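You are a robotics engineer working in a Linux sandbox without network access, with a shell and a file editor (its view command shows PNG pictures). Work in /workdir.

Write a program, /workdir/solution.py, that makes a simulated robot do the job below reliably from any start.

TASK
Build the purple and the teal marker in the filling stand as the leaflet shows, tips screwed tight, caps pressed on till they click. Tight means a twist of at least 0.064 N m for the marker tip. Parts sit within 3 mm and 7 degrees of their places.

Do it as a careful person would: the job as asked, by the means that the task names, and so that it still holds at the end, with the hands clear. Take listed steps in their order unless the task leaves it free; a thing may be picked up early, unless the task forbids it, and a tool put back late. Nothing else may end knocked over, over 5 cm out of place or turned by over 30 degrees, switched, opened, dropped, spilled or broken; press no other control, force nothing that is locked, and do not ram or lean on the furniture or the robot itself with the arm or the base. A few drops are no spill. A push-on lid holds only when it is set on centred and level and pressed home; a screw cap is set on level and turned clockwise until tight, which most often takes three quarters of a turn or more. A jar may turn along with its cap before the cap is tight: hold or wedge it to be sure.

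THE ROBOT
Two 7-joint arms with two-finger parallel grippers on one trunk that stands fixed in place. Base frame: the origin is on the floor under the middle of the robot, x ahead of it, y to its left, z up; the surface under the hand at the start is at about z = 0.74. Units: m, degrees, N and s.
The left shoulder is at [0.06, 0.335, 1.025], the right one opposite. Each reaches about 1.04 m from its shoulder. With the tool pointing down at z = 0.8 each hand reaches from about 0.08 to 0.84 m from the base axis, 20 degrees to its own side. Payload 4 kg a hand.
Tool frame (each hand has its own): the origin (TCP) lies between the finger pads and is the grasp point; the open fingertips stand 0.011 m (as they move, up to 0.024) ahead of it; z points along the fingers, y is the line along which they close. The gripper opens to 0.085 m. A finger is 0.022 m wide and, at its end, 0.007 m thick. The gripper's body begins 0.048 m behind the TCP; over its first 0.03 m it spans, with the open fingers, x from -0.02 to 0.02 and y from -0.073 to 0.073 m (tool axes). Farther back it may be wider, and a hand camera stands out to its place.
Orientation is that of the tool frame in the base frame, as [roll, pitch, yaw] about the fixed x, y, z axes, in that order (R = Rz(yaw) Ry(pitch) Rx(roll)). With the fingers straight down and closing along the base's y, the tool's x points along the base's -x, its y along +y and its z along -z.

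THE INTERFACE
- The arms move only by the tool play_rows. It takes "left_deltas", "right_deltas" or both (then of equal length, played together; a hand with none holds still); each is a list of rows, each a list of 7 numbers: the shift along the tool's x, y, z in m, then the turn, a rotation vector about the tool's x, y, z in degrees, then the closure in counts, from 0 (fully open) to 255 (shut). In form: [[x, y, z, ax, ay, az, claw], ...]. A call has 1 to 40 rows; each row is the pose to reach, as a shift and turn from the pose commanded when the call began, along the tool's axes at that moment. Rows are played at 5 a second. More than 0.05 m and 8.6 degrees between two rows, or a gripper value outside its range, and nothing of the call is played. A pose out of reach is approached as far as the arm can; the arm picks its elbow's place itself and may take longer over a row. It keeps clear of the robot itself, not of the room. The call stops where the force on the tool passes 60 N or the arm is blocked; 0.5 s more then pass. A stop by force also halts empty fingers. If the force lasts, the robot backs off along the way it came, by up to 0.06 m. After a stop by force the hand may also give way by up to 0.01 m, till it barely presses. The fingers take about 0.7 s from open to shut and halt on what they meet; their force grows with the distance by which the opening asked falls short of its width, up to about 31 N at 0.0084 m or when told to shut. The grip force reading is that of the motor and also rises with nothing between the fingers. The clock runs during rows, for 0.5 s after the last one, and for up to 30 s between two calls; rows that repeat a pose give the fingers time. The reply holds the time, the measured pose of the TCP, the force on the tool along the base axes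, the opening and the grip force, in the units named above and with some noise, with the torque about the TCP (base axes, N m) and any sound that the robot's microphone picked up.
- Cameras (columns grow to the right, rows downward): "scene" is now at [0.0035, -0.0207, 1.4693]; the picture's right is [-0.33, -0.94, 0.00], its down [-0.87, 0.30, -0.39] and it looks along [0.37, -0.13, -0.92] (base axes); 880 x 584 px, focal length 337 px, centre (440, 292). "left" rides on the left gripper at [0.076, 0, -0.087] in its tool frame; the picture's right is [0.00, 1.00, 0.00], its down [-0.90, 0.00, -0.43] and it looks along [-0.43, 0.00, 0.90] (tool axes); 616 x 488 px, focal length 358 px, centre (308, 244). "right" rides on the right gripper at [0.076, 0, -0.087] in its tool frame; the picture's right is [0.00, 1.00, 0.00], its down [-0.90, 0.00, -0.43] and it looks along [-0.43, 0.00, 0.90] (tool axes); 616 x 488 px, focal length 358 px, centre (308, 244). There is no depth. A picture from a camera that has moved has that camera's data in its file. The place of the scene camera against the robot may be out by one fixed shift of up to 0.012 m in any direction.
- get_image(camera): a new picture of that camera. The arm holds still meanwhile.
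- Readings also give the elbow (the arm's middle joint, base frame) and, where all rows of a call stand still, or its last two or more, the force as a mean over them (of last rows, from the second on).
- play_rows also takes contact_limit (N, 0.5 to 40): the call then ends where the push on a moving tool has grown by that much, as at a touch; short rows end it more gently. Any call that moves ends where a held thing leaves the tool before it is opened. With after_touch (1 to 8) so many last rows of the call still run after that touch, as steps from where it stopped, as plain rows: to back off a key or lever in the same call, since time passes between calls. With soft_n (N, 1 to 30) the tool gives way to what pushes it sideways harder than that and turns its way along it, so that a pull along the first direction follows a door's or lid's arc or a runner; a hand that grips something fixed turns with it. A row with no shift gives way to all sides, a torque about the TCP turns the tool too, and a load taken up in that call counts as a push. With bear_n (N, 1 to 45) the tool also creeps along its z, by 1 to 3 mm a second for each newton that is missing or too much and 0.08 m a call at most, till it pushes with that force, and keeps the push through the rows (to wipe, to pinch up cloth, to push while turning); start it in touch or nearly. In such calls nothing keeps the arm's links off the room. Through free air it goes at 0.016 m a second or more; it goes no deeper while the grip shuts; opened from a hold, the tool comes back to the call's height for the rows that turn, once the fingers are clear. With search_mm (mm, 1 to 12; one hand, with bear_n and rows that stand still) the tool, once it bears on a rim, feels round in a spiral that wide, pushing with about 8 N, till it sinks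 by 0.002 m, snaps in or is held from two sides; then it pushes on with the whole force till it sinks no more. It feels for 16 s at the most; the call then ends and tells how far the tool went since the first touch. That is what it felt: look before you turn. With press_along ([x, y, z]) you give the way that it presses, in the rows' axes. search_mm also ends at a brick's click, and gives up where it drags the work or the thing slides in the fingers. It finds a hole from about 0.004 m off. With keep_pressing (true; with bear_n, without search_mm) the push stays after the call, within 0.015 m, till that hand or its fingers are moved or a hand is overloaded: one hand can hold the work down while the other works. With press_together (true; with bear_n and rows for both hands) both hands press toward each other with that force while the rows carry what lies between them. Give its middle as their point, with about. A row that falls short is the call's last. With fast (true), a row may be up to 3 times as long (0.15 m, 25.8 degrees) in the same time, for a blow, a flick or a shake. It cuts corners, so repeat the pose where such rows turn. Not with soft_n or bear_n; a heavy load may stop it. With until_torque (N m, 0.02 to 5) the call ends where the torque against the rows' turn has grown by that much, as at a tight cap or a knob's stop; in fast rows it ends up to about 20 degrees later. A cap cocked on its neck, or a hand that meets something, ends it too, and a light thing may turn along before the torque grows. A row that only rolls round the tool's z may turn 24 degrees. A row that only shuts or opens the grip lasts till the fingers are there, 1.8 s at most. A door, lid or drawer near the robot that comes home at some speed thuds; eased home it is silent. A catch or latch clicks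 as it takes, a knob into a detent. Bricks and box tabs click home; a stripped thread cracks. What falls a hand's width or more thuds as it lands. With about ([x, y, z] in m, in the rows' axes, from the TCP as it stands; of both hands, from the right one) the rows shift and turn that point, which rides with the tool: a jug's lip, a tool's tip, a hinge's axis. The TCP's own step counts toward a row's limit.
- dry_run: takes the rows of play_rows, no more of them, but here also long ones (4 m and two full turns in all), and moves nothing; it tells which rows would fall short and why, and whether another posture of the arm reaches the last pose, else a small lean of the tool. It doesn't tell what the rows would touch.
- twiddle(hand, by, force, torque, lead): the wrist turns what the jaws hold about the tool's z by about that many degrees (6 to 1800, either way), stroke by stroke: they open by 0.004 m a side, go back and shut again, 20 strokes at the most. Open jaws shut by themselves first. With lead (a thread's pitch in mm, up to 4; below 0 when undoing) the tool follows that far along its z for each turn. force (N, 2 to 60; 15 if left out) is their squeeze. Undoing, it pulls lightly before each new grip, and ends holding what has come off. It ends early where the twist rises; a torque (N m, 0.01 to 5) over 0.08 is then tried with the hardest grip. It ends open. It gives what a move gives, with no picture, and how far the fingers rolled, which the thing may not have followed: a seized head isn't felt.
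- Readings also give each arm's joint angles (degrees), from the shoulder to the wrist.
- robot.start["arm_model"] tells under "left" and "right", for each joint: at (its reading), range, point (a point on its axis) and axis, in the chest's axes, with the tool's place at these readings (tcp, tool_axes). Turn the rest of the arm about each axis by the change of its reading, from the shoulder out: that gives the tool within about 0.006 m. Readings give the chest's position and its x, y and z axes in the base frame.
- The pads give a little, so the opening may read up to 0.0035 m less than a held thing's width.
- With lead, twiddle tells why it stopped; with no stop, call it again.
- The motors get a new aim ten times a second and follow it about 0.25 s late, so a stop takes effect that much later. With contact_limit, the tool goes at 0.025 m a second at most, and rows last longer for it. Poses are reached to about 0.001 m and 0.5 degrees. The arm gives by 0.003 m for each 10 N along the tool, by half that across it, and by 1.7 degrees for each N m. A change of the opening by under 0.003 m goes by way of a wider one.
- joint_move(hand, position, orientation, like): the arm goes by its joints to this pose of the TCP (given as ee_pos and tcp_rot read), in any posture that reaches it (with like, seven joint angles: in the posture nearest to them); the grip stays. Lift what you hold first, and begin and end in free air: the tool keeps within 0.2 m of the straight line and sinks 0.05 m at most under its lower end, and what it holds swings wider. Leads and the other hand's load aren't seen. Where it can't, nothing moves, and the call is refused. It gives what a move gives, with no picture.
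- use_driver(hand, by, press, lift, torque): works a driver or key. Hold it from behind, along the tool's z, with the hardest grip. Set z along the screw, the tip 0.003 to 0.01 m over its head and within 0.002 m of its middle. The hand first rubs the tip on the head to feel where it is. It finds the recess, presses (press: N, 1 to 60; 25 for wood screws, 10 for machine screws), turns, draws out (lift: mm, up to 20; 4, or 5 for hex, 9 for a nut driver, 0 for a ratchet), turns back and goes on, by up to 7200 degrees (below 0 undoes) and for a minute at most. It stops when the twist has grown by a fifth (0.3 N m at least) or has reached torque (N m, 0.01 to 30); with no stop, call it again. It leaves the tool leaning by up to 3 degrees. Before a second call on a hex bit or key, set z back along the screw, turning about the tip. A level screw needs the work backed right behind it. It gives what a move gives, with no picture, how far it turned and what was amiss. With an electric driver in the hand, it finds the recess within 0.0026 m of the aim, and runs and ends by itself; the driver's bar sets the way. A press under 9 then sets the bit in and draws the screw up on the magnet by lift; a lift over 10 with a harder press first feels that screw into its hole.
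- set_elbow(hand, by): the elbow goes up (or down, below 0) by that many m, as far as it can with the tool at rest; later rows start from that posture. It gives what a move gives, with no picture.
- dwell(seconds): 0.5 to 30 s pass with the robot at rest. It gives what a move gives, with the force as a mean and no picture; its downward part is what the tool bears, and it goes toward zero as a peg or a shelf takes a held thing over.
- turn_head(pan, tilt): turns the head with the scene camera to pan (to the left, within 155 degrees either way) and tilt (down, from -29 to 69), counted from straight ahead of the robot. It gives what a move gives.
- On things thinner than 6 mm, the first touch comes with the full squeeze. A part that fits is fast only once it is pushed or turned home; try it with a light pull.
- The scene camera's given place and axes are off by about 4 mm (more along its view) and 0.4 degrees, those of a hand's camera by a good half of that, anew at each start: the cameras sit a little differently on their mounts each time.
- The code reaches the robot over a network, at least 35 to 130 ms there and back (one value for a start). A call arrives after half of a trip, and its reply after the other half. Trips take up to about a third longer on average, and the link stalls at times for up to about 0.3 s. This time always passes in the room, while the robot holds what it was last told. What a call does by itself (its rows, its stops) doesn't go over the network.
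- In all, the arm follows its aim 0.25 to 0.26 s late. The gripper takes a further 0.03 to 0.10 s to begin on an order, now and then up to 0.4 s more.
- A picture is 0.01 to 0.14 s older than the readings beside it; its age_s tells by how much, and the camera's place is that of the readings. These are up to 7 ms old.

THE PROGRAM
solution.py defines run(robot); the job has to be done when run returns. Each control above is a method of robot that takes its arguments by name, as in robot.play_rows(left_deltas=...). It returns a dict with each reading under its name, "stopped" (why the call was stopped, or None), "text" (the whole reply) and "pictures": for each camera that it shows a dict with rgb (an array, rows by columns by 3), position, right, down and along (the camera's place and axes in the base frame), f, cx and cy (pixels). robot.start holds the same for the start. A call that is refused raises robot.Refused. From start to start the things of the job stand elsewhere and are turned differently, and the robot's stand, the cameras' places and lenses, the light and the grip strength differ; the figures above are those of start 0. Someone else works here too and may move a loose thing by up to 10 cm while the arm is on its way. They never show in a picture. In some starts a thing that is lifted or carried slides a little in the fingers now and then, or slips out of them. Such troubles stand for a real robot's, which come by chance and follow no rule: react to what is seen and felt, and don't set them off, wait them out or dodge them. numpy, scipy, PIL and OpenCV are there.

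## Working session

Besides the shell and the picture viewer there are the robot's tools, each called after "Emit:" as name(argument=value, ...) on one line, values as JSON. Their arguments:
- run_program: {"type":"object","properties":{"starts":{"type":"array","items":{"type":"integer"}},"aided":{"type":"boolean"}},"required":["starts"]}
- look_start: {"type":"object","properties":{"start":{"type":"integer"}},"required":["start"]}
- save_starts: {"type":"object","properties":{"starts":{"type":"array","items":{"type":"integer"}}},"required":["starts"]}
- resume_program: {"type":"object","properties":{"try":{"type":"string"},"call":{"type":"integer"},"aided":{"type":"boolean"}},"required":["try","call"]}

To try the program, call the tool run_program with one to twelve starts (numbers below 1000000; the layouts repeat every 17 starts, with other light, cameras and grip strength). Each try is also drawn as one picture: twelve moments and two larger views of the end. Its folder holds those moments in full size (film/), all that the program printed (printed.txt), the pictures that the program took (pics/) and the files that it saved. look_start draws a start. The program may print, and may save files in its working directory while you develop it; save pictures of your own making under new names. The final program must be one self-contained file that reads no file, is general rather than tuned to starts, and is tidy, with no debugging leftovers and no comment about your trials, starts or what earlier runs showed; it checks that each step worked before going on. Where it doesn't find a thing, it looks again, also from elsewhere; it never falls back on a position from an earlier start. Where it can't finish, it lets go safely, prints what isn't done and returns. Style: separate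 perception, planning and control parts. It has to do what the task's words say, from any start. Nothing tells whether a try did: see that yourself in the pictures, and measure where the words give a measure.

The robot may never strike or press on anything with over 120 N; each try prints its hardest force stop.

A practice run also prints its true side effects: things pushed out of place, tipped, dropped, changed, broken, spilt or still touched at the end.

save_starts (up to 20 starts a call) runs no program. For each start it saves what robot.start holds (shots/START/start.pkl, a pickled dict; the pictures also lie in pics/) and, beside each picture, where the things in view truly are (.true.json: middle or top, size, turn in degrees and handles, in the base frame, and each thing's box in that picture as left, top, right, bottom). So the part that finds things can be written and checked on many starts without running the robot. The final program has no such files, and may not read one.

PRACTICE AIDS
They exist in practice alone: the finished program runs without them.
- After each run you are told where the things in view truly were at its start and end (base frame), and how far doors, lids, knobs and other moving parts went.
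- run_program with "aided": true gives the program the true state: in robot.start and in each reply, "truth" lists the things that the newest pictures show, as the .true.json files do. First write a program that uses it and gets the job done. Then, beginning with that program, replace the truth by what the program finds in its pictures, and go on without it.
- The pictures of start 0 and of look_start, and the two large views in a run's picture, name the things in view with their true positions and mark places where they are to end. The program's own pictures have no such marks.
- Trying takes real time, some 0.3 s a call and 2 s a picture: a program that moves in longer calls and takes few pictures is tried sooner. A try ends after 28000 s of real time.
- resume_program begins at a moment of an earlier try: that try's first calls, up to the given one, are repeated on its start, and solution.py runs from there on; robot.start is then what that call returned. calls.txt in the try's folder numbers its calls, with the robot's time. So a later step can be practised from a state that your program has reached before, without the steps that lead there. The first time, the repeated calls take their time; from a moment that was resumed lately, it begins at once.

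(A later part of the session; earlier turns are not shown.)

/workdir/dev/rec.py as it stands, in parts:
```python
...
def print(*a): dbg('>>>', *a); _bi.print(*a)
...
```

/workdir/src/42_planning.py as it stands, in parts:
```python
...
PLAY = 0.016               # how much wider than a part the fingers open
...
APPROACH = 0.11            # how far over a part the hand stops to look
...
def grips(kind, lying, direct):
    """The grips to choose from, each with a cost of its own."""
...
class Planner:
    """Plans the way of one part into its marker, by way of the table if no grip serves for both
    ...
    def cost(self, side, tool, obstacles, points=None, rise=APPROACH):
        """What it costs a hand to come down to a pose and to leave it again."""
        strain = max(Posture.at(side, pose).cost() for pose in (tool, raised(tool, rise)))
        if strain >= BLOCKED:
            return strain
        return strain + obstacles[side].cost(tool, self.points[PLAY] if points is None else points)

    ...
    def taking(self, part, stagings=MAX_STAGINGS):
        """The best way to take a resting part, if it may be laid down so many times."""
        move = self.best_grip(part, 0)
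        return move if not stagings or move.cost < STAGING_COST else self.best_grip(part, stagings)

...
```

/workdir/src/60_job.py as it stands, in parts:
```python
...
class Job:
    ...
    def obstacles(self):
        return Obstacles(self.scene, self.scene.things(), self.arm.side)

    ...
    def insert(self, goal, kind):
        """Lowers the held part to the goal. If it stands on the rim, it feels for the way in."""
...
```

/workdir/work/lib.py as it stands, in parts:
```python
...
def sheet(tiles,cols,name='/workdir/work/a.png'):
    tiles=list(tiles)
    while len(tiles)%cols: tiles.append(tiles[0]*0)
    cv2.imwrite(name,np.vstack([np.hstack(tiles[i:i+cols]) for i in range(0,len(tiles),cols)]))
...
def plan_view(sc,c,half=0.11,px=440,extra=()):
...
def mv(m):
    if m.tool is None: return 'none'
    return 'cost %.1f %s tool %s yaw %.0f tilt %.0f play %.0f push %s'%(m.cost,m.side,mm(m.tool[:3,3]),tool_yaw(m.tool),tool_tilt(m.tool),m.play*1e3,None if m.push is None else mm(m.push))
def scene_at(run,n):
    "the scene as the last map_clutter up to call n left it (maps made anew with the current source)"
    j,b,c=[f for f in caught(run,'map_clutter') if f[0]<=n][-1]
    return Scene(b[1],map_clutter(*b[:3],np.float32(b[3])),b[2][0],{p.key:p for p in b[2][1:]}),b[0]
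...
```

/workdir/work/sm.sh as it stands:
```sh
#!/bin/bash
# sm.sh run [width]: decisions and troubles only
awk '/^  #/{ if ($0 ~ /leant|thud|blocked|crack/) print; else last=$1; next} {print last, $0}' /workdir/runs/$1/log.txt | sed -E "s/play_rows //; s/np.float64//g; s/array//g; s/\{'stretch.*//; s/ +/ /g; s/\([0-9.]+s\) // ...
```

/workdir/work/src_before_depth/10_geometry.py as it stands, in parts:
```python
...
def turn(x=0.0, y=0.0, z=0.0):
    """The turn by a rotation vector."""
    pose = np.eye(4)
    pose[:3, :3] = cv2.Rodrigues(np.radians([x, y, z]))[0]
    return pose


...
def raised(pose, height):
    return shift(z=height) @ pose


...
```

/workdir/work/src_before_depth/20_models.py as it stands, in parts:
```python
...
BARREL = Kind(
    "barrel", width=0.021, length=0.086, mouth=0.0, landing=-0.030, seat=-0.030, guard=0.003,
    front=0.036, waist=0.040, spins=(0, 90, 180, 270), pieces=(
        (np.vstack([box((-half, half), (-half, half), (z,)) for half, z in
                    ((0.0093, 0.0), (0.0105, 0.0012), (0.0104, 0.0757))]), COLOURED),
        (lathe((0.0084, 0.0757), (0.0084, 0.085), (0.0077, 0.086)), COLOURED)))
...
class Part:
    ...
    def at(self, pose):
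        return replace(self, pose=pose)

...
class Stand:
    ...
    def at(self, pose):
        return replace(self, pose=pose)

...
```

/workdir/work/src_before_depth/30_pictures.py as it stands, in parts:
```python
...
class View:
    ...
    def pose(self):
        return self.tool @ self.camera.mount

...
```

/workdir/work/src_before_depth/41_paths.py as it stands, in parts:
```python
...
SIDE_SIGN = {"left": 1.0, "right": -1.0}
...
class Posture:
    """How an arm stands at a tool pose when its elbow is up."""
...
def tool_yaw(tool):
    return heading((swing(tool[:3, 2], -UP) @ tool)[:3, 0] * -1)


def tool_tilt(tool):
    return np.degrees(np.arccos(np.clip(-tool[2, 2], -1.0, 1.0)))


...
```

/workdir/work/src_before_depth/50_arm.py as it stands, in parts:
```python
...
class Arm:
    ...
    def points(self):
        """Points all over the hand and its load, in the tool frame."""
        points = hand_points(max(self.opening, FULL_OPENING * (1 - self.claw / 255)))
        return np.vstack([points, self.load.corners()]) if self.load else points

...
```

Emit:
run_program(starts=[1009,1010,1011,1012,1013,1014,1015,1016,1017,1018,1019])

```text
start 1009: the program ran to its end; ended at 758 s after 364 calls; force stops 0; side effects: none; picture: runs/033_start1009/film.png
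truly, at the start (base frame, m): filling stand middle [0.511, 0.049, 0.759], turned 1.0 degrees; marker barrel middle [0.586, -0.081, 0.751], turned -95.0 degrees; ink cartridge middle [0.689, 0.059, 0.79], turned -79.0 degrees; marker barrel middle [0.552, -0.028, 0.751], turned -90.0 degrees; ink cartridge middle [0.678, 0.114, 0.79], turned -79.0 degrees; marker tip middle [0.69, -0.031, 0.767], turned -174.0 degrees; marker cap middle [0.561, -0.125, 0.756], turned -9.0 degrees; marker tip middle [0.784, -0.041, 0.767], turned 2.0 degrees; marker cap middle [0.637, -0.186, 0.756], turned -40.0 degrees; communion board middle [0.6, 0.295, 0.752], turned -90.0 degrees; cartridge block middle [0.683, 0.086, 0.754], turned -79.0 degrees; communion cup middle [0.73, 0.185, 0.759], turned -90.0 degrees; communion cup middle [0.725, 0.25, 0.759], turned -90.0 degrees
truly, at the end (base frame, m): filling stand middle [0.511, 0.05, 0.759], turned 1.0 degrees; marker barrel middle [0.471, 0.049, 0.791], turned -1.0 degrees; ink cartridge middle [0.471, 0.049, 0.804], turned -43.0 degrees; marker barrel middle [0.551, 0.05, 0.791], turned -1.0 degrees; ink cartridge middle [0.552, 0.05, 0.804], turned -65.0 degrees; marker tip middle [0.471, 0.049, 0.852], turned 170.0 degrees; marker cap middle [0.471, 0.049, 0.869], turned 7.0 degrees; marker tip middle [0.551, 0.05, 0.852], turned -29.0 degrees; marker cap middle [0.551, 0.05, 0.869], turned -39.0 degrees; flask cap middle [0.565, 0.485, 0.748], turned 90.0 degrees; communion board middle [0.6, 0.295, 0.752], turned -90.0 degrees
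Both markers are built.

start 1010: the program ran to its end; ended at 740 s after 342 calls; force stops 0; side effects: none; picture: runs/033_start1010/film.png
truly, at the start (base frame, m): filling stand middle [0.567, 0.068, 0.759], turned -94.0 degrees; marker barrel middle [0.442, 0.0, 0.751], turned -56.0 degrees; ink cartridge middle [0.667, -0.007, 0.79], turned -97.0 degrees; marker barrel middle [0.502, -0.156, 0.751], turned -106.0 degrees; ink cartridge middle [0.674, 0.048, 0.79], turned -97.0 degrees; marker tip middle [0.592, -0.196, 0.767], turned -39.0 degrees; marker cap middle [0.47, 0.102, 0.756], turned 18.0 degrees; marker tip middle [0.587, -0.07, 0.767], turned -84.0 degrees; marker cap middle [0.413, -0.131, 0.756], turned -24.0 degrees; communion board middle [0.55, 0.295, 0.752], turned -90.0 degrees; communion cup middle [0.68, 0.185, 0.759], turned -90.0 degrees; communion cup middle [0.675, 0.25, 0.759], turned -90.0 degrees; communion cup middle [0.68, 0.315, 0.759], turned -90.0 degrees; cartridge block middle [0.67, 0.02, 0.754], turned -97.0 degrees; communion cup middle [0.675, 0.38, 0.759], turned -90.0 degrees
truly, at the end (base frame, m): filling stand middle [0.567, 0.068, 0.759], turned -94.0 degrees; marker barrel middle [0.57, 0.108, 0.791], turned -6.0 degrees; marker barrel middle [0.564, 0.028, 0.791], turned -5.0 degrees; ink cartridge middle [0.564, 0.029, 0.804], turned -36.0 degrees; marker tip middle [0.57, 0.108, 0.852], turned 106.0 degrees; marker cap middle [0.57, 0.108, 0.869], turned 133.0 degrees; marker tip middle [0.564, 0.028, 0.852], turned 61.0 degrees; marker cap middle [0.564, 0.028, 0.869], turned 137.0 degrees; communion board middle [0.55, 0.295, 0.752], turned -90.0 degrees; flask cap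 middle [0.515, 0.485, 0.748], turned 90.0 degrees
Both markers are built.

start 1011: the program ran to its end; ended at 850 s after 431 calls; force stops 0; side effects: none; picture: runs/033_start1011/film.png
truly, at the start (base frame, m): filling stand middle [0.469, 0.019, 0.759], turned -9.0 degrees; marker barrel middle [0.569, -0.089, 0.751], turned -86.0 degrees; ink cartridge middle [0.68, 0.012, 0.79], turned -88.0 degrees; marker barrel middle [0.439, -0.147, 0.751], turned -81.0 degrees; ink cartridge middle [0.678, 0.068, 0.79], turned -88.0 degrees; marker tip middle [0.587, -0.171, 0.767], turned 103.0 degrees; marker cap middle [0.552, -0.225, 0.756], turned -16.0 degrees; marker tip middle [0.614, 0.131, 0.767], turned -111.0 degrees; marker cap middle [0.608, 0.032, 0.756], turned -27.0 degrees; communion board middle [0.55, 0.295, 0.752], turned -90.0 degrees; communion cup middle [0.68, 0.185, 0.759], turned -90.0 degrees; communion cup middle [0.675, 0.25, 0.759], turned -90.0 degrees; cartridge block middle [0.679, 0.04, 0.754], turned -88.0 degrees; communion cup middle [0.68, 0.315, 0.759], turned -90.0 degrees; communion cup middle [0.675, 0.38, 0.759], turned -90.0 degrees; brass cross middle [0.69, 0.445, 0.792], turned -90.0 degrees
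truly, at the end (base frame, m): filling stand middle [0.469, 0.019, 0.759], turned -9.0 degrees; marker barrel middle [0.43, 0.025, 0.791], turned 170.0 degrees; marker barrel middle [0.509, 0.013, 0.791], turned 170.0 degrees; marker tip middle [0.43, 0.025, 0.852], turned 167.0 degrees; marker cap middle [0.43, 0.025, 0.869], turned -24.0 degrees; marker tip middle [0.509, 0.013, 0.852], turned -137.0 degrees; marker cap middle [0.509, 0.013, 0.869], turned -126.0 degrees; communion board middle [0.55, 0.295, 0.752], turned -90.0 degrees; flask cap middle [0.515, 0.485, 0.748], turned 90.0 degrees
purple barrel: something has been moved
Both markers are built.

start 1012: the program ran to its end; ended at 751 s after 377 calls; force stops 0; side effects: none; picture: runs/033_start1012/film.png
truly, at the start (base frame, m): filling stand middle [0.44, 0.089, 0.759], turned -17.0 degrees; marker barrel middle [0.475, -0.012, 0.751], turned -101.0 degrees; ink cartridge middle [0.583, 0.005, 0.79], turned -82.0 degrees; marker barrel middle [0.508, -0.123, 0.751], turned -90.0 degrees; ink cartridge middle [0.575, 0.06, 0.79], turned -82.0 degrees; marker tip middle [0.573, -0.185, 0.767], turned 163.0 degrees; marker cap middle [0.699, -0.162, 0.756], turned 175.0 degrees; marker tip middle [0.645, 0.026, 0.767], turned 81.0 degrees; marker cap middle [0.617, -0.094, 0.756], turned 5.0 degrees; communion board middle [0.55, 0.295, 0.752], turned -90.0 degrees; communion cup middle [0.675, 0.25, 0.759], turned -90.0 degrees; communion cup middle [0.68, 0.185, 0.759], turned -90.0 degrees; communion cup middle [0.68, 0.315, 0.759], turned -90.0 degrees; communion cup middle [0.675, 0.38, 0.759], turned -90.0 degrees; cartridge block middle [0.579, 0.033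, 0.754], turned -82.0 degrees; juice flask middle [0.605, 0.485, 0.779], turned -90.0 degrees
truly, at the end (base frame, m): filling stand middle [0.44, 0.089, 0.759], turned -17.0 degrees; marker barrel middle [0.401, 0.101, 0.791], turned -18.0 degrees; marker barrel middle [0.478, 0.078, 0.791], turned -108.0 degrees; marker tip middle [0.401, 0.101, 0.852], turned 86.0 degrees; marker cap middle [0.401, 0.101, 0.869], turned 129.0 degrees; marker tip middle [0.478, 0.078, 0.852], turned -27.0 degrees; marker cap middle [0.478, 0.078, 0.869], turned -42.0 degrees; communion board middle [0.55, 0.295, 0.752], turned -90.0 degrees; flask cap middle [0.515, 0.485, 0.748], turned 90.0 degrees
Both markers are built.

start 1013: the program ran to its end; ended at 1046 s after 564 calls; force stops 0; side effects: none; picture: runs/033_start1013/film.png
truly, at the start (base frame, m): filling stand middle [0.492, 0.05, 0.759], turned -22.0 degrees; marker barrel middle [0.51, -0.049, 0.751], turned -83.0 degrees; ink cartridge middle [0.661, 0.067, 0.79], turned -119.0 degrees; marker barrel middle [0.64, -0.141, 0.751], turned -66.0 degrees; ink cartridge middle [0.688, 0.116, 0.79], turned -119.0 degrees; marker tip middle [0.554, -0.112, 0.767], turned 46.0 degrees; marker cap middle [0.305, -0.037, 0.756], turned -105.0 degrees; marker tip middle [0.662, -0.062, 0.767], turned -129.0 degrees; marker cap middle [0.731, -0.167, 0.756], turned 119.0 degrees; communion board middle [0.55, 0.295, 0.752], turned -90.0 degrees; communion cup middle [0.68, 0.185, 0.759], turned -90.0 degrees; communion cup middle [0.675, 0.25, 0.759], turned -90.0 degrees; cartridge block middle [0.675, 0.092, 0.754], turned -119.0 degrees; communion cup middle [0.68, 0.315, 0.759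], turned -90.0 degrees
truly, at the end (base frame, m): filling stand middle [0.492, 0.05, 0.759], turned -22.0 degrees; marker barrel middle [0.242, -0.231, 0.751], turned 30.0 degrees; ink cartridge middle [0.661, 0.067, 0.79], turned -119.0 degrees; marker barrel middle [0.529, 0.035, 0.791], turned -114.0 degrees; marker tip middle [0.554, -0.112, 0.767], turned 46.0 degrees; marker cap middle [0.305, -0.037, 0.756], turned -105.0 degrees; marker tip middle [0.529, 0.035, 0.852], turned -123.0 degrees; marker cap middle [0.529, 0.035, 0.869], turned 111.0 degrees; communion board middle [0.55, 0.295, 0.752], turned -90.0 degrees; flask cap middle [0.515, 0.485, 0.748], turned 90.0 degrees
purple barrel: it slipped out of the fingers
purple barrel: there is no room for the hand
purple barrel: there is no room for the hand
purple barrel: there is no room for the hand
purple barrel: there is no room for the hand
purple barrel: there is no room for the hand
purple barrel: there is no room for the hand
purple barrel: there is no room for the hand
purple barrel: there is no room for the hand
purple barrel: there is no room for the hand
Not done: purple barrel, purple cartridge, purple tip, purple cap.

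start 1014: the program ran to its end; ended at 799 s after 400 calls; force stops 0; side effects: none; picture: runs/033_start1014/film.png
truly, at the start (base frame, m): filling stand middle [0.5, 0.058, 0.759], turned -55.0 degrees; marker barrel middle [0.705, -0.062, 0.751], turned -95.0 degrees; ink cartridge middle [0.672, 0.065, 0.79], turned -74.0 degrees; marker barrel middle [0.656, -0.015, 0.751], turned -90.0 degrees; ink cartridge middle [0.657, 0.119, 0.79], turned -74.0 degrees; marker tip middle [0.589, -0.081, 0.767], turned 102.0 degrees; marker cap middle [0.67, -0.235, 0.756], turned -98.0 degrees; marker tip middle [0.685, -0.297, 0.767], turned 135.0 degrees; marker cap middle [0.784, 0.104, 0.756], turned 48.0 degrees; communion board middle [0.6, 0.295, 0.752], turned -90.0 degrees; cartridge block middle [0.664, 0.092, 0.754], turned -74.0 degrees; communion cup middle [0.725, 0.25, 0.759], turned -90.0 degrees; communion cup middle [0.73, 0.185, 0.759], turned -90.0 degrees; communion cup middle [0.73, 0.315, 0.759], turned -90.0 degrees; communion cup middle [0.725, 0.38, 0.759], turned -90.0 degrees; flask cap middle [0.565, 0.485, 0.748], turned 90.0 degrees
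truly, at the end (base frame, m): filling stand middle [0.5, 0.058, 0.759], turned -55.0 degrees; marker barrel middle [0.478, 0.091, 0.791], turned 34.0 degrees; marker barrel middle [0.523, 0.025, 0.791], turned -56.0 degrees; ink cartridge middle [0.523, 0.026, 0.804], turned -104.0 degrees; marker tip middle [0.478, 0.091, 0.852], turned 106.0 degrees; marker cap middle [0.478, 0.091, 0.869], turned 117.0 degrees; marker tip middle [0.523, 0.025, 0.852], turned -12.0 degrees; marker cap middle [0.523, 0.025, 0.869], turned 23.0 degrees; communion board middle [0.6, 0.295, 0.752], turned -90.0 degrees; flask cap middle [0.565, 0.485, 0.748], turned 90.0 degrees
Both markers are built.

start 1015: the program ran to its end; ended at 901 s after 454 calls; force stops 0; side effects: none; picture: runs/033_start1015/film.png
truly, at the start (base frame, m): filling stand middle [0.506, 0.093, 0.759], turned 4.0 degrees; marker barrel middle [0.468, 0.004, 0.751], turned -62.0 degrees; ink cartridge middle [0.645, -0.003, 0.79], turned -80.0 degrees; marker barrel middle [0.696, -0.082, 0.751], turned -90.0 degrees; ink cartridge middle [0.635, 0.052, 0.79], turned -80.0 degrees; marker tip middle [0.62, -0.18, 0.767], turned 45.0 degrees; marker cap middle [0.706, 0.036, 0.756], turned 35.0 degrees; marker tip middle [0.732, 0.087, 0.767], turned -71.0 degrees; marker cap middle [0.672, -0.176, 0.756], turned 21.0 degrees; communion board middle [0.6, 0.295, 0.752], turned -90.0 degrees; cartridge block middle [0.64, 0.025, 0.754], turned -80.0 degrees; communion cup middle [0.725, 0.25, 0.759], turned -90.0 degrees; communion cup middle [0.73, 0.185, 0.759], turned -90.0 degrees; communion cup middle [0.73, 0.315, 0.759], turned -90.0 degrees; flask cap middle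 [0.565, 0.485, 0.748], turned 90.0 degrees; communion cup middle [0.725, 0.38, 0.759], turned -90.0 degrees
truly, at the end (base frame, m): filling stand middle [0.506, 0.093, 0.759], turned 3.0 degrees; marker barrel middle [0.466, 0.09, 0.791], turned 2.0 degrees; ink cartridge middle [0.466, 0.09, 0.804], turned -94.0 degrees; marker barrel middle [0.546, 0.095, 0.791], turned 3.0 degrees; ink cartridge middle [0.546, 0.096, 0.804], turned -117.0 degrees; marker tip middle [0.466, 0.09, 0.852], turned 32.0 degrees; marker cap middle [0.466, 0.09, 0.869], turned 24.0 degrees; marker tip middle [0.546, 0.095, 0.852], turned -132.0 degrees; marker cap middle [0.546, 0.095, 0.869], turned 54.0 degrees; communion board middle [0.6, 0.295, 0.752], turned -90.0 degrees; flask cap middle [0.565, 0.485, 0.748], turned 90.0 degrees
teal barrel: it slipped out of the fingers
teal barrel: it slipped out of the fingers
teal tip: it slipped out of the fingers
Both markers are built.

start 1016: the program ran to its end; ended at 856 s after 422 calls; force stops 0; side effects: none; picture: runs/033_start1016/film.png
truly, at the start (base frame, m): filling stand middle [0.633, -0.271, 0.759], turned 139.0 degrees; marker barrel middle [0.676, -0.009, 0.751], turned -99.0 degrees; ink cartridge middle [0.652, 0.068, 0.79], turned -91.0 degrees; marker barrel middle [0.614, -0.157, 0.751], turned -97.0 degrees; ink cartridge middle [0.652, 0.124, 0.79], turned -91.0 degrees; marker tip middle [0.546, 0.044, 0.767], turned 95.0 degrees; marker cap middle [0.546, -0.019, 0.756], turned 3.0 degrees; marker tip middle [0.64, -0.076, 0.767], turned -60.0 degrees; marker cap middle [0.587, 0.013, 0.756], turned 98.0 degrees; cartridge block middle [0.652, 0.096, 0.754], turned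 -91.0 degrees; communion board middle [0.6, 0.295, 0.752], turned -90.0 degrees; communion cup middle [0.73, 0.185, 0.759], turned -90.0 degrees
truly, at the end (base frame, m): filling stand middle [0.633, -0.271, 0.759], turned 139.0 degrees; marker barrel middle [0.663, -0.297, 0.791], turned 138.0 degrees; ink cartridge middle [0.664, -0.297, 0.804], turned -168.0 degrees; marker barrel middle [0.603, -0.244, 0.791], turned -132.0 degrees; ink cartridge middle [0.603, -0.245, 0.804], turned 66.0 degrees; marker tip middle [0.663, -0.297, 0.852], turned 127.0 degrees; marker cap middle [0.663, -0.297, 0.869], turned -39.0 degrees; marker tip middle [0.603, -0.244, 0.852], turned -42.0 degrees; marker cap middle [0.603, -0.244, 0.869], turned 116.0 degrees; flask cap middle [0.565, 0.485, 0.748], turned 90.0 degrees; communion board middle [0.6, 0.295, 0.752], turned -90.0 degrees
teal barrel: it slipped out of the fingers
Both markers are built.

start 1017: the program ran to its end; ended at 804 s after 384 calls; force stops 0; side effects: none; picture: runs/033_start1017/film.png
truly, at the start (base frame, m): filling stand middle [0.487, 0.048, 0.759], turned -24.0 degrees; marker barrel middle [0.496, -0.075, 0.751], turned -63.0 degrees; ink cartridge middle [0.682, 0.05, 0.79], turned -94.0 degrees; marker barrel middle [0.464, -0.136, 0.751], turned -83.0 degrees; ink cartridge middle [0.685, 0.106, 0.79], turned -94.0 degrees; marker tip middle [0.693, -0.096, 0.767], turned -179.0 degrees; marker cap middle [0.608, 0.012, 0.756], turned 176.0 degrees; marker tip middle [0.616, 0.098, 0.767], turned 25.0 degrees; marker cap middle [0.631, -0.214, 0.756], turned 148.0 degrees; communion board middle [0.55, 0.295, 0.752], turned -90.0 degrees; communion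 cup middle [0.675, 0.25, 0.759], turned -90.0 degrees; communion cup middle [0.68, 0.185, 0.759], turned -90.0 degrees; communion cup middle [0.68, 0.315, 0.759], turned -90.0 degrees; flask cap middle [0.515, 0.485, 0.748], turned 90.0 degrees
truly, at the end (base frame, m): filling stand middle [0.487, 0.048, 0.759], turned -24.0 degrees; marker barrel middle [0.451, 0.064, 0.791], turned -116.0 degrees; ink cartridge middle [0.451, 0.064, 0.804], turned -162.0 degrees; marker barrel middle [0.524, 0.032, 0.791], turned -115.0 degrees; ink cartridge middle [0.524, 0.031, 0.804], turned 166.0 degrees; marker tip middle [0.451, 0.064, 0.852], turned 170.0 degrees; marker cap middle [0.451, 0.064, 0.869], turned 16.0 degrees; marker tip middle [0.524, 0.032, 0.852], turned -28.0 degrees; marker cap middle [0.524, 0.032, 0.869], turned 154.0 degrees; communion board middle [0.55, 0.295, 0.752], turned -90.0 degrees; flask cap middle [0.515, 0.485, 0.748], turned 90.0 degrees
teal barrel: it is not where it was
Both markers are built.

start 1018: the program ran to its end; ended at 887 s after 431 calls; force stops 0; side effects: none; picture: runs/033_start1018/film.png
truly, at the start (base frame, m): filling stand middle [0.435, 0.052, 0.759], turned -91.0 degrees; marker barrel middle [0.512, -0.082, 0.751], turned -95.0 degrees; ink cartridge middle [0.6, 0.032, 0.79], turned -99.0 degrees; marker barrel middle [0.632, -0.06, 0.751], turned -81.0 degrees; ink cartridge middle [0.609, 0.087, 0.79], turned -99.0 degrees; marker tip middle [0.642, -0.145, 0.767], turned -174.0 degrees; marker cap middle [0.63, -0.189, 0.756], turned 23.0 degrees; marker tip middle [0.508, -0.14, 0.767], turned -148.0 degrees; marker cap middle [0.55, -0.198, 0.756], turned -81.0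 degrees; communion board middle [0.55, 0.295, 0.752], turned -90.0 degrees; cartridge block middle [0.605, 0.06, 0.754], turned -99.0 degrees; communion cup middle [0.68, 0.185, 0.759], turned -90.0 degrees; communion cup middle [0.675, 0.25, 0.759], turned -90.0 degrees; communion cup middle [0.68, 0.315, 0.759], turned -90.0 degrees; communion cup middle [0.675, 0.38, 0.759], turned -90.0 degrees; brass cross middle [0.69, 0.445, 0.792], turned -90.0 degrees
truly, at the end (base frame, m): filling stand middle [0.435, 0.052, 0.759], turned -93.0 degrees; marker barrel middle [0.437, 0.092, 0.791], turned 176.0 degrees; marker barrel middle [0.433, 0.012, 0.791], turned -94.0 degrees; marker tip middle [0.437, 0.092, 0.852], turned -161.0 degrees; marker cap middle [0.437, 0.092, 0.869], turned -28.0 degrees; marker tip middle [0.433, 0.012, 0.852], turned -152.0 degrees; marker cap middle [0.433, 0.012, 0.869], turned -166.0 degrees; communion board middle [0.55, 0.295, 0.752], turned -90.0 degrees; flask cap middle [0.515, 0.485, 0.748], turned 90.0 degrees
purple barrel: it is not where it was
Both markers are built.

start 1019: the program ran to its end; ended at 896 s after 451 calls; force stops 0; side effects: none; picture: runs/033_start1019/film.png
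truly, at the start (base frame, m): filling stand middle [0.527, 0.06, 0.759], turned -177.0 degrees; marker barrel middle [0.507, -0.071, 0.751], turned -96.0 degrees; ink cartridge middle [0.673, -0.06, 0.79], turned -97.0 degrees; marker barrel middle [0.401, -0.044, 0.751], turned -109.0 degrees; ink cartridge middle [0.68, -0.005, 0.79], turned -97.0 degrees; marker tip middle [0.667, -0.163, 0.767], turned -92.0 degrees; marker cap middle [0.557, 0.133, 0.756], turned -91.0 degrees; marker tip middle [0.617, -0.052, 0.767], turned 91.0 degrees; marker cap middle [0.722, -0.146, 0.756], turned 91.0 degrees; communion board middle [0.55, 0.295, 0.752], turned -90.0 degrees; communion cup middle [0.675, 0.25, 0.759], turned -90.0 degrees; communion cup middle [0.68, 0.185, 0.759], turned -90.0 degrees; communion cup middle [0.68, 0.315, 0.759], turned -90.0 degrees; communion cup middle [0.675, 0.38, 0.759], turned -90.0 degrees; flask cap middle [0.515, 0.485, 0.748], turned 90.0 degrees; juice flask middle [0.605, 0.485, 0.779], turned -90.0 degrees
truly, at the end (base frame, m): filling stand middle [0.527, 0.06, 0.759], turned -178.0 degrees; marker barrel middle [0.567, 0.061, 0.791], turned 0.0 degrees; marker barrel middle [0.487, 0.059, 0.791], turned -179.0 degrees; marker tip middle [0.567, 0.061, 0.852], turned -85.0 degrees; marker cap middle [0.567, 0.061, 0.869], turned -119.0 degrees; marker tip middle [0.487, 0.059, 0.852], turned 91.0 degrees; marker cap middle [0.487, 0.059, 0.869], turned 2.0 degrees; communion board middle [0.55, 0.295, 0.752], turned -90.0 degrees; flask cap middle [0.515, 0.485, 0.748], turned 90.0 degrees
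teal cap: it slipped out of the fingers
Both markers are built.
```

```bash
cd /workdir && work/sm.sh 033_start1013 200 | grep -n "" | sed -n 1,75p
```

```text
1:#5 == survey purple barrel
2:#23 * find_stand [492.6 48.5 778. ] -22.4
3:#37 * calibrate True [492.4 50. 777.6] [77. 0.5 -87.9] 0.24
4:#37 * find_parts teal cap [730 -167 756] | teal barrel [641 -140 750] lying 24 | purple barrel [510 -49 750] lying 8 | purple cap [305 -38 756] | purple cartridge [661 67 790] | teal tip [662 -62 767]
5:#37 == take cost 8.7 right teal barrel tool [637.9 -141.6 765.9] yaw -156 tilt 0 lean 90 spin None lying True 
6:#42 * track_resting [640.4 -140.3 750.1] moved [-0.2 0.1 0. ] 0.2 
7:#44 * track_resting [640.5 -140.4 750.1] moved [0. -0.1 0. ] 0.1 
8:#46 * track_resting [640.4 -140.6 750.1] moved [-0. -0.2 0. ] 0.0 
9:#49 == lay cost 8.7 right teal barrel tool [450.9 -182.7 766.6] yaw -90 tilt 0 lean 90 spin None lying True 
10:#52 * track_held foot [-40.5 0.1 16.7] moved [-0.2 0.1 0.1] [0. -0.2 0. ] 
11:#56 == take cost 2.1 right teal barrel tool [450.9 -164.1 767.8] yaw -90 tilt 35 lean 55 spin None lying True 
12:#58 * track_resting [451.7 -180.1 750.1] moved [0.8 -0.1 0. ] 0.0 
13:#60 * track_resting [451.7 -180.1 750.1] moved [0. -0.1 0. ] 0.0 
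14:#62 * track_resting [451.7 -180.1 750.1] moved [-0. 0. 0.] 0.0 
15:#68 == seat cost 1.4 right teal barrel tool [513.7 41.3 805.9] yaw 158 tilt 55 lean 55 spin 180 
16:#72 * track_held foot [-38.1 0.1 47.5] moved [0.2 0.1 0.2] [-0. 0.3 0. ] 
17:#72 * fit_marker [0.2 -0.2 0. ] 0.05 seat [529.7 34.8] [113] [124]
18:#79 * track_held foot [-38.3 0. 47.3] moved [-0.2 -0.1 -0.1] [0. -0. 0.1] 
19:#79 * fit_marker [-0. 0. 0.] 0.02 seat [529.7 34.8] [116 0] [124 0]
20:#81 -- insert goal [514.1 41.3 806.1] off [0.2 -0.1 33.3]
21:#82 -- inserted off [0.1 -0.6 0.4]
22:#84 == inspect teal barrel
23:#93 * fit_marker [0.1 0.1 0. ] 0.1 seat [529.7 34.4] [169 144] [195 180]
24:#93 * measure_top over seat -0.2 
25:#93 == take cost 13.2 right purple barrel tool [471. -54.6 765.9] yaw -172 tilt 0 lean 90 spin None lying True 
26:#96 * track_resting [510. -49.3 750.1] moved [0.3 0. 0. ] 0.1 
27:#98 * track_resting [510.1 -49.5 750.1] moved [0.1 -0.1 0. ] 0.2 
28:#101 * track_resting [510. -49.6 750.1] moved [-0.1 -0.1 0. ] 0.0 
29:#105 == lay cost 11.7 right purple barrel tool [450.9 -259.4 765.7] yaw -90 tilt 0 lean 90 spin None lying True 
30:#108 * track_held foot [-3.8 -0.1 15.8] moved [-0.1 -0.1 0.2] [0. -0.2 -0.3] 
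31:#112 == take cost 5.0 left purple barrel tool [450.9 -202. 766.5] yaw 90 tilt 45 lean -45 spin None lying True 
32:#133 * calibrate True [492.5 49.9 777.6] [74. -0.8 -84. ] 0.34
33:#140 * track_resting [450.7 -220.4 750.1] moved [-0.2 -0.4 0. ] 0.3 
34:#142 * track_resting [450.7 -220.6 750.1] moved [-0. -0.2 0. ] 0.2 
35:#144 * track_resting [450.7 -220.6 750.1] moved [0. -0. 0.] 0.0 
36:#148 == seat cost 0.0 left purple barrel tool [461.7 80.3 808.9] yaw -112 tilt 45 lean -45 spin 270 
37: #149 t=254.7 l 10 [0.4535 -0.1166 0.9156] [141.2 -23.7 -33.3] F [0.5 1.0 0.0] w 0.0001 J [34 38 8 98 -68 50 62] E [0.28 0.19 1.36] [heard: thud]
38:#150 >>> purple barrel: it slipped out of the fingers
39:#151 == survey purple barrel
40:#168 * find_stand [492.6 49.4 777.6] -22.5
41:#168 * find_parts teal cap [730 -168 756] | purple barrel [239 -213 750] lying -66 | purple cap [305 -37 756] | purple cartridge [661 66 790] | teal tip [662 -63 767] | purple tip [554 -112 767] | tea
42:#168 == push cost 36.5 right purple barrel tool [230.2 -144.6 766.5] yaw 164 tilt 24 lean 116 spin None lying True PUSH [-7.9 -26.9 0. ] 
43:#183 * track_resting [239.5 -213.7 750.1] moved [0.6 -0.6 0. ] 0.1 
44:#192 == survey purple barrel
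45:#216 * find_stand [492.5 50. 777.6] -22.2
46:#216 * find_parts teal cap [730 -167 756] | purple cap [305 -37 756] | purple cartridge [661 67 790] | teal tip [662 -62 767] | purple tip [554 -112 767] | teal cartridge [689 116 790] MISSING purple 
47:#216 * fit_marker [0. 0.1 0. ] 0.04 seat [455.4 64.9] [105 65 94 49 107 125] [200 92 172 57 148 198]
48:#216 * measure_top None
49:#216 == search purple barrel
50:#222 * find_stray purple barrel [241.6 -231.6 750.1] heading -60 
51:#222 >>> purple barrel: there is no room for the hand
52:#224 == survey purple barrel
53:#241 * find_stand [492.6 49.7 777.6] -22.1
54:#241 * find_parts teal cap [731 -167 756] | purple cap [305 -38 756] | purple cartridge [662 67 790] | teal tip [662 -63 767] | purple tip [554 -112 767] | teal cartridge [689 116 790] MISSING purple 
55:#241 * fit_marker [0. 0.1 0. ] 0.08 seat [455.7 64.8] [93 75 83 46 117 125] [199 95 171 51 154 199]
56:#241 * measure_top None
57:#241 == search purple barrel
58:#247 * find_stray purple barrel [241.4 -231.4 750.1] heading -60 
59:#247 >>> purple barrel: there is no room for the hand
60:#249 == survey purple barrel
61:#266 * find_stand [492.6 49.9 777.6] -22.2
62:#266 * find_parts teal cap [730 -167 756] | purple cap [305 -37 756] | purple cartridge [661 68 790] | teal tip [662 -62 767] | purple tip [554 -112 767] | teal cartridge [688 117 790] MISSING purple 
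63:#266 * fit_marker [-0.1 0.1 0. ] 0.04 seat [455.4 65.1] [101 56 82 37 105 117] [200 93 172 53 150 199]
64:#266 * measure_top None
65:#266 == search purple barrel
66:#272 * find_stray purple barrel [241.7 -231.6 749.9] heading -60 
67:#272 >>> purple barrel: there is no room for the hand
68:#274 == survey purple barrel
69:#292 * find_stand [492.4 49.9 777.6] -22.1
70:#292 * find_parts teal cap [730 -167 756] | purple cap [305 -37 756] | purple cartridge [661 68 790] | teal tip [662 -62 767] | purple tip [554 -112 767] | teal cartridge [688 117 790] MISSING purple 
71:#292 * fit_marker [0. 0. 0.] 0.03 seat [455.4 65.1] [109 48 88 44 101 119] [200 92 172 54 153 200]
72:#292 * measure_top None
73:#292 == search purple barrel
74:#298 * find_stray purple barrel [241.6 -231.5 750.1] heading -60 
75:#298 >>> purple barrel: there is no room for the hand
```

View /workdir/runs/033_start1013/film.png

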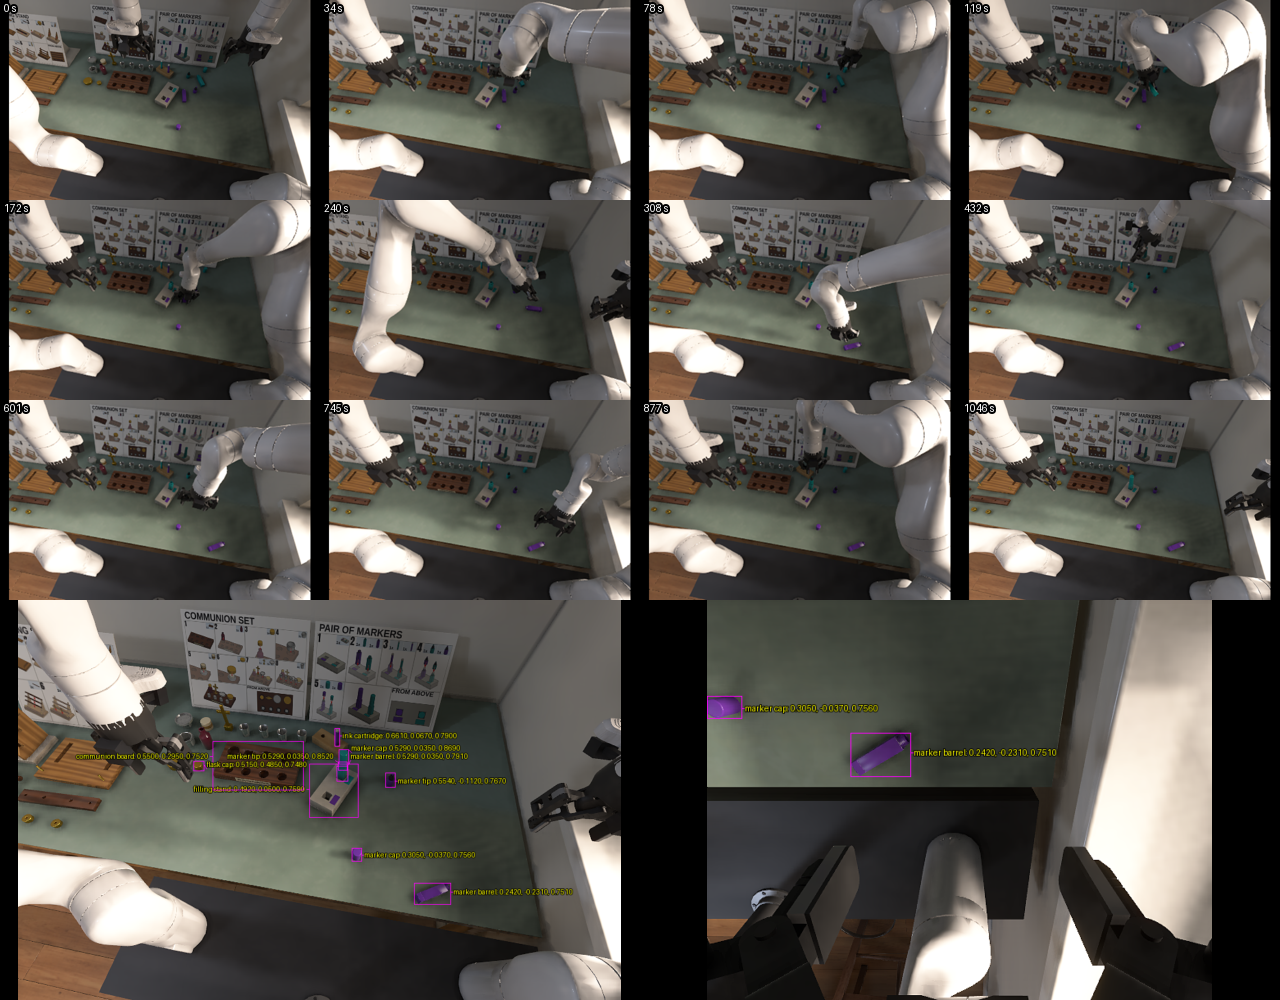

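```bash
cd /workdir && cat src/33_clutter.py && sed -n 1,116p src/10_geometry.py | grep -n "GRID\|CELL\|def cell_under" -A3 | head -50; cat > work/t57.py <<'EOF'
import sys,time; sys.path.insert(0,'/workdir/work')
from lib import *
sc,V=scene_at('033_start1013',222)
key=(BARREL,'purple'); p=sc.loose[key]
P=Planner(sc,key,'right')
print('take',mv(P.taking(p)))
for side in SIDE_SIGN:
  for hold,own in grips(BARREL,True,False):
    for spin in (0,180):
        tool=p.pose@turn(z=spin)@hold
        if tool_tilt(tool)<=46 and own<=0.5:
            print(side,spin,'tilt %.0f yaw %.0f'%(tool_tilt(tool),tool_yaw(tool)),'obst %.1f'%P.obstacles[side].cost(tool,P.points[PLAY]),[ (round(q.cost(),1),{k:round(float(v),2) for k,v in vars(q).items()}) for q in (Posture.at(side,tool),)], round(Posture.at(side,raised(tool,APPROACH)).cost(),1))
sheet([plan_view(sc,np.array([0.48,0.0]),half=0.45,px=900)],1)
EOF
python work/t57.py
```

```text
# ======================================================================================
# Perception: mapping what else stands on the table
# ======================================================================================

NEAR_EDGE = 0.30           # nothing tall stands between the robot and this x
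TALL = 0.6                 # the height that is given to what can't be seen over
CELL = 0.0025              # of the height maps, which cover the work area
GRID = (round((WORK_AREA[1] - WORK_AREA[0]) / CELL), round((WORK_AREA[3] - WORK_AREA[2]) / CELL))


def cells(points):
    """The (row, column) of the height maps that each point lies over, as fractions."""
    return (np.asarray(points)[..., :2] - (WORK_AREA[0], WORK_AREA[2])) / CELL


def cell_under(points):
    """The index into the height maps for each point."""
    return tuple(np.clip(np.round(cells(points)).astype(int), 0, np.subtract(GRID, 1)).T)


def footprint(corners):
    mask = np.zeros(GRID, np.uint8)
    fill(mask, hull(cells(corners)[:, ::-1]), 1)
    return mask > 0


def behind_leaflet(heights):
    """How far each cell lies behind the foot of the leaflet, which leans at the table's far side."""
    inward = heights[:round((FAR_PART - WORK_AREA[0]) / CELL):-1]
    depths = 1 + np.cumsum(np.where(inward > 0.002, 1, -2), axis=0).argmax(0)
    return CELL * (np.arange(-GRID[0], 0)[:, None] + median_filter(depths, 61, mode="nearest"))


def without_specks(heights):
    """Narrow gaps between known things are hard to see into; nothing stands in them."""
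    heights = cv2.morphologyEx(heights, cv2.MORPH_OPEN, np.ones((3, 3), np.uint8))
    taken = (heights > 0).view(np.uint8)
    labels = cv2.connectedComponents(taken)[1]
    return heights * np.isin(labels, labels[cv2.erode(taken, np.ones((5, 5), np.uint8)) > 0])


def map_clutter(views, table, known, earlier):
    """How high the things that are not known may stand. A place is free where some view sees bare
    table through it, or low wooden things below it. What no view clears counts as tall, and what
    none shows is as an earlier map has it."""
    def plan_of(view, mask, level):
        lens = np.array([[view.focal, 0, view.centre[0]], [0, view.focal, view.centre[1]], [0, 0, 1]])
        plane = np.array([[0, CELL, WORK_AREA[0]], [CELL, 0, WORK_AREA[2]],
                          [0, 0, table + level], [0, 0, 1]])
        return cv2.warpPerspective(mask.view(np.uint8), lens @ (inverse(view.pose) @ plane)[:3],
                                   GRID[::-1], flags=cv2.INTER_NEAREST | cv2.WARP_INVERSE_MAP)

    heights, mirrors = np.full(GRID, TALL, np.float32), np.zeros(GRID, np.float32)
    for level in np.arange(0.15, -0.001, -0.005):
        low = level < BLOCK_HEIGHT
        free = sum(plan_of(view, view.table if low else view.table | view.wood, level)
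                   for view in views) > 0
        heights[free] = level
        if level < 0.05:
            # The sides of a shiny thing mirror the table, so only its top fails to clear.
            looks = sum(plan_of(view, ~view.fingers, level) for view in views)
            mirrors = np.maximum(mirrors, (level + 0.005) * (~free & (looks > 1)), dtype=np.float32)
    heights = np.minimum(heights, np.where(looks > 0, TALL, earlier))
    behind = behind_leaflet(heights)
    heights = np.maximum(heights, mirrors * (behind < -0.035))
    heights[behind >= 0] = 0.005 + LEAFLET_SLOPE * behind[behind >= 0]
    before_table = heights[:round((NEAR_EDGE - WORK_AREA[0]) / CELL)]
    np.minimum(before_table, 0.05, out=before_table)
    # What is left uncleared right beside the known things is their own blur, unless it is wood.
    wooden = sum(plan_of(view, view.wood, BLOCK_HEIGHT - 0.003) for view in views) > 0.7 * looks
    for corners in (corners for thing in known for corners in thing.solids()):
        beside = grown(footprint(corners), 3)
        heights[beside] = np.minimum(heights, BLOCK_HEIGHT * wooden)[beside]
    return without_specks(heights)
take none
left 180 tilt 45 yaw 120 obst 100.0 [(100.0, {'stretch': 0.83, 'twist': -8.27, 'bend': 130.35, 'roll': 11.7, 'room': 0.13, 'flare': -0.39, 'lead': 0.83})] 100.0
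left 0 tilt 45 yaw -60 obst 100.0 [(100.0, {'stretch': 0.83, 'twist': -8.27, 'bend': 130.35, 'roll': -168.3, 'room': 0.13, 'flare': -0.39, 'lead': 0.83})] 100.0
left 180 tilt 35 yaw 120 obst 100.0 [(100.0, {'stretch': 0.79, 'twist': -6.4, 'bend': 122.79, 'roll': 11.2, 'room': 0.08, 'flare': -0.39, 'lead': 0.79})] 100.0
left 0 tilt 35 yaw -60 obst 100.0 [(100.0, {'stretch': 0.79, 'twist': -6.4, 'bend': 122.79, 'roll': -168.8, 'room': 0.08, 'flare': -0.39, 'lead': 0.79})] 100.0
left 0 tilt 20 yaw -60 obst 100.0 [(100.0, {'stretch': 0.7, 'twist': -3.59, 'bend': 92.69, 'roll': -169.92, 'room': 0.02, 'flare': -0.38, 'lead': 0.7})] 100.0
left 180 tilt 20 yaw 120 obst 100.0 [(100.0, {'stretch': 0.7, 'twist': -3.59, 'bend': 92.69, 'roll': 10.08, 'room': 0.02, 'flare': -0.38, 'lead': 0.7})] 100.0
left 0 tilt 0 yaw -60 obst 100.0 [(100.0, {'stretch': 0.59, 'twist': 0.0, 'bend': 52.28, 'roll': -167.48, 'room': 0.12, 'flare': -0.33, 'lead': 0.59})] 100.0
left 180 tilt 0 yaw 120 obst 100.0 [(100.0, {'stretch': 0.59, 'twist': -0.0, 'bend': 52.28, 'roll': 12.52, 'room': 0.12, 'flare': -0.33, 'lead': 0.59})] 100.0
left 0 tilt 20 yaw -60 obst 100.0 [(100.0, {'stretch': 0.48, 'twist': 18.7, 'bend': 16.46, 'roll': -147.5, 'room': 0.14, 'flare': -0.29, 'lead': 0.48})] 100.0
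left 180 tilt 20 yaw 120 obst 100.0 [(100.0, {'stretch': 0.48, 'twist': 18.7, 'bend': 16.46, 'roll': 32.5, 'room': 0.14, 'flare': -0.29, 'lead': 0.48})] 100.0
left 180 tilt 45 yaw 120 obst 100.0 [(100.0, {'stretch': 0.37, 'twist': 155.86, 'bend': 36.95, 'roll': 174.99, 'room': 0.12, 'flare': -0.32, 'lead': 0.37})] 100.0
left 0 tilt 45 yaw -60 obst 100.0 [(100.0, {'stretch': 0.37, 'twist': 155.86, 'bend': 36.95, 'roll': -5.01, 'room': 0.12, 'flare': -0.32, 'lead': 0.37})] 100.0
right 180 tilt 45 yaw 120 obst 100.0 [(100.0, {'stretch': 0.32, 'twist': 41.24, 'bend': 44.89, 'roll': 0.14, 'room': 0.57, 'flare': 0.1, 'lead': 0.32})] 100.0
right 0 tilt 45 yaw -60 obst 100.0 [(100.0, {'stretch': 0.32, 'twist': 41.24, 'bend': 44.89, 'roll': -179.86, 'room': 0.57, 'flare': 0.1, 'lead': 0.32})] 100.0
right 180 tilt 35 yaw 120 obst 100.0 [(100.0, {'stretch': 0.29, 'twist': 46.31, 'bend': 35.37, 'roll': -0.67, 'room': 0.52, 'flare': 0.06, 'lead': 0.29})] 1.7
right 0 tilt 35 yaw -60 obst 100.0 [(100.0, {'stretch': 0.29, 'twist': 46.31, 'bend': 35.37, 'roll': 179.33, 'room': 0.52, 'flare': 0.06, 'lead': 0.29})] 100.0
right 0 tilt 20 yaw -60 obst 100.0 [(100.0, {'stretch': 0.24, 'twist': 61.4, 'bend': 20.11, 'roll': 179.39, 'room': 0.44, 'flare': -0.01, 'lead': 0.24})] 100.0
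right 180 tilt 20 yaw 120 obst 100.0 [(100.0, {'stretch': 0.24, 'twist': 61.4, 'bend': 20.11, 'roll': -0.61, 'room': 0.44, 'flare': -0.01, 'lead': 0.24})] 100.0
right 0 tilt 0 yaw -60 obst 100.0 [(100.0, {'stretch': 0.22, 'twist': 180.0, 'bend': 0.02, 'roll': -90.26, 'room': 0.33, 'flare': -0.11, 'lead': 0.21})] 100.0
right 180 tilt 0 yaw 120 obst 100.0 [(100.0, {'stretch': 0.22, 'twist': 180.0, 'bend': 0.02, 'roll': 89.74, 'room': 0.33, 'flare': -0.11, 'lead': 0.21})] 100.0
right 0 tilt 20 yaw -60 obst 100.0 [(100.0, {'stretch': 0.24, 'twist': -60.62, 'bend': 20.19, 'roll': 1.01, 'room': 0.23, 'flare': -0.2, 'lead': 0.24})] 100.0
right 180 tilt 20 yaw 120 obst 100.0 [(100.0, {'stretch': 0.24, 'twist': -60.62, 'bend': 20.19, 'roll': -178.99, 'room': 0.23, 'flare': -0.2, 'lead': 0.24})] 100.0
right 180 tilt 45 yaw 120 obst 100.0 [(100.0, {'stretch': 0.32, 'twist': -42.61, 'bend': 44.24, 'roll': 179.02, 'room': 0.13, 'flare': -0.31, 'lead': 0.31})] 100.0
right 0 tilt 45 yaw -60 obst 100.0 [(100.0, {'stretch': 0.32, 'twist': -42.61, 'bend': 44.24, 'roll': -0.98, 'room': 0.13, 'flare': -0.31, 'lead': 0.31})] 100.0
```

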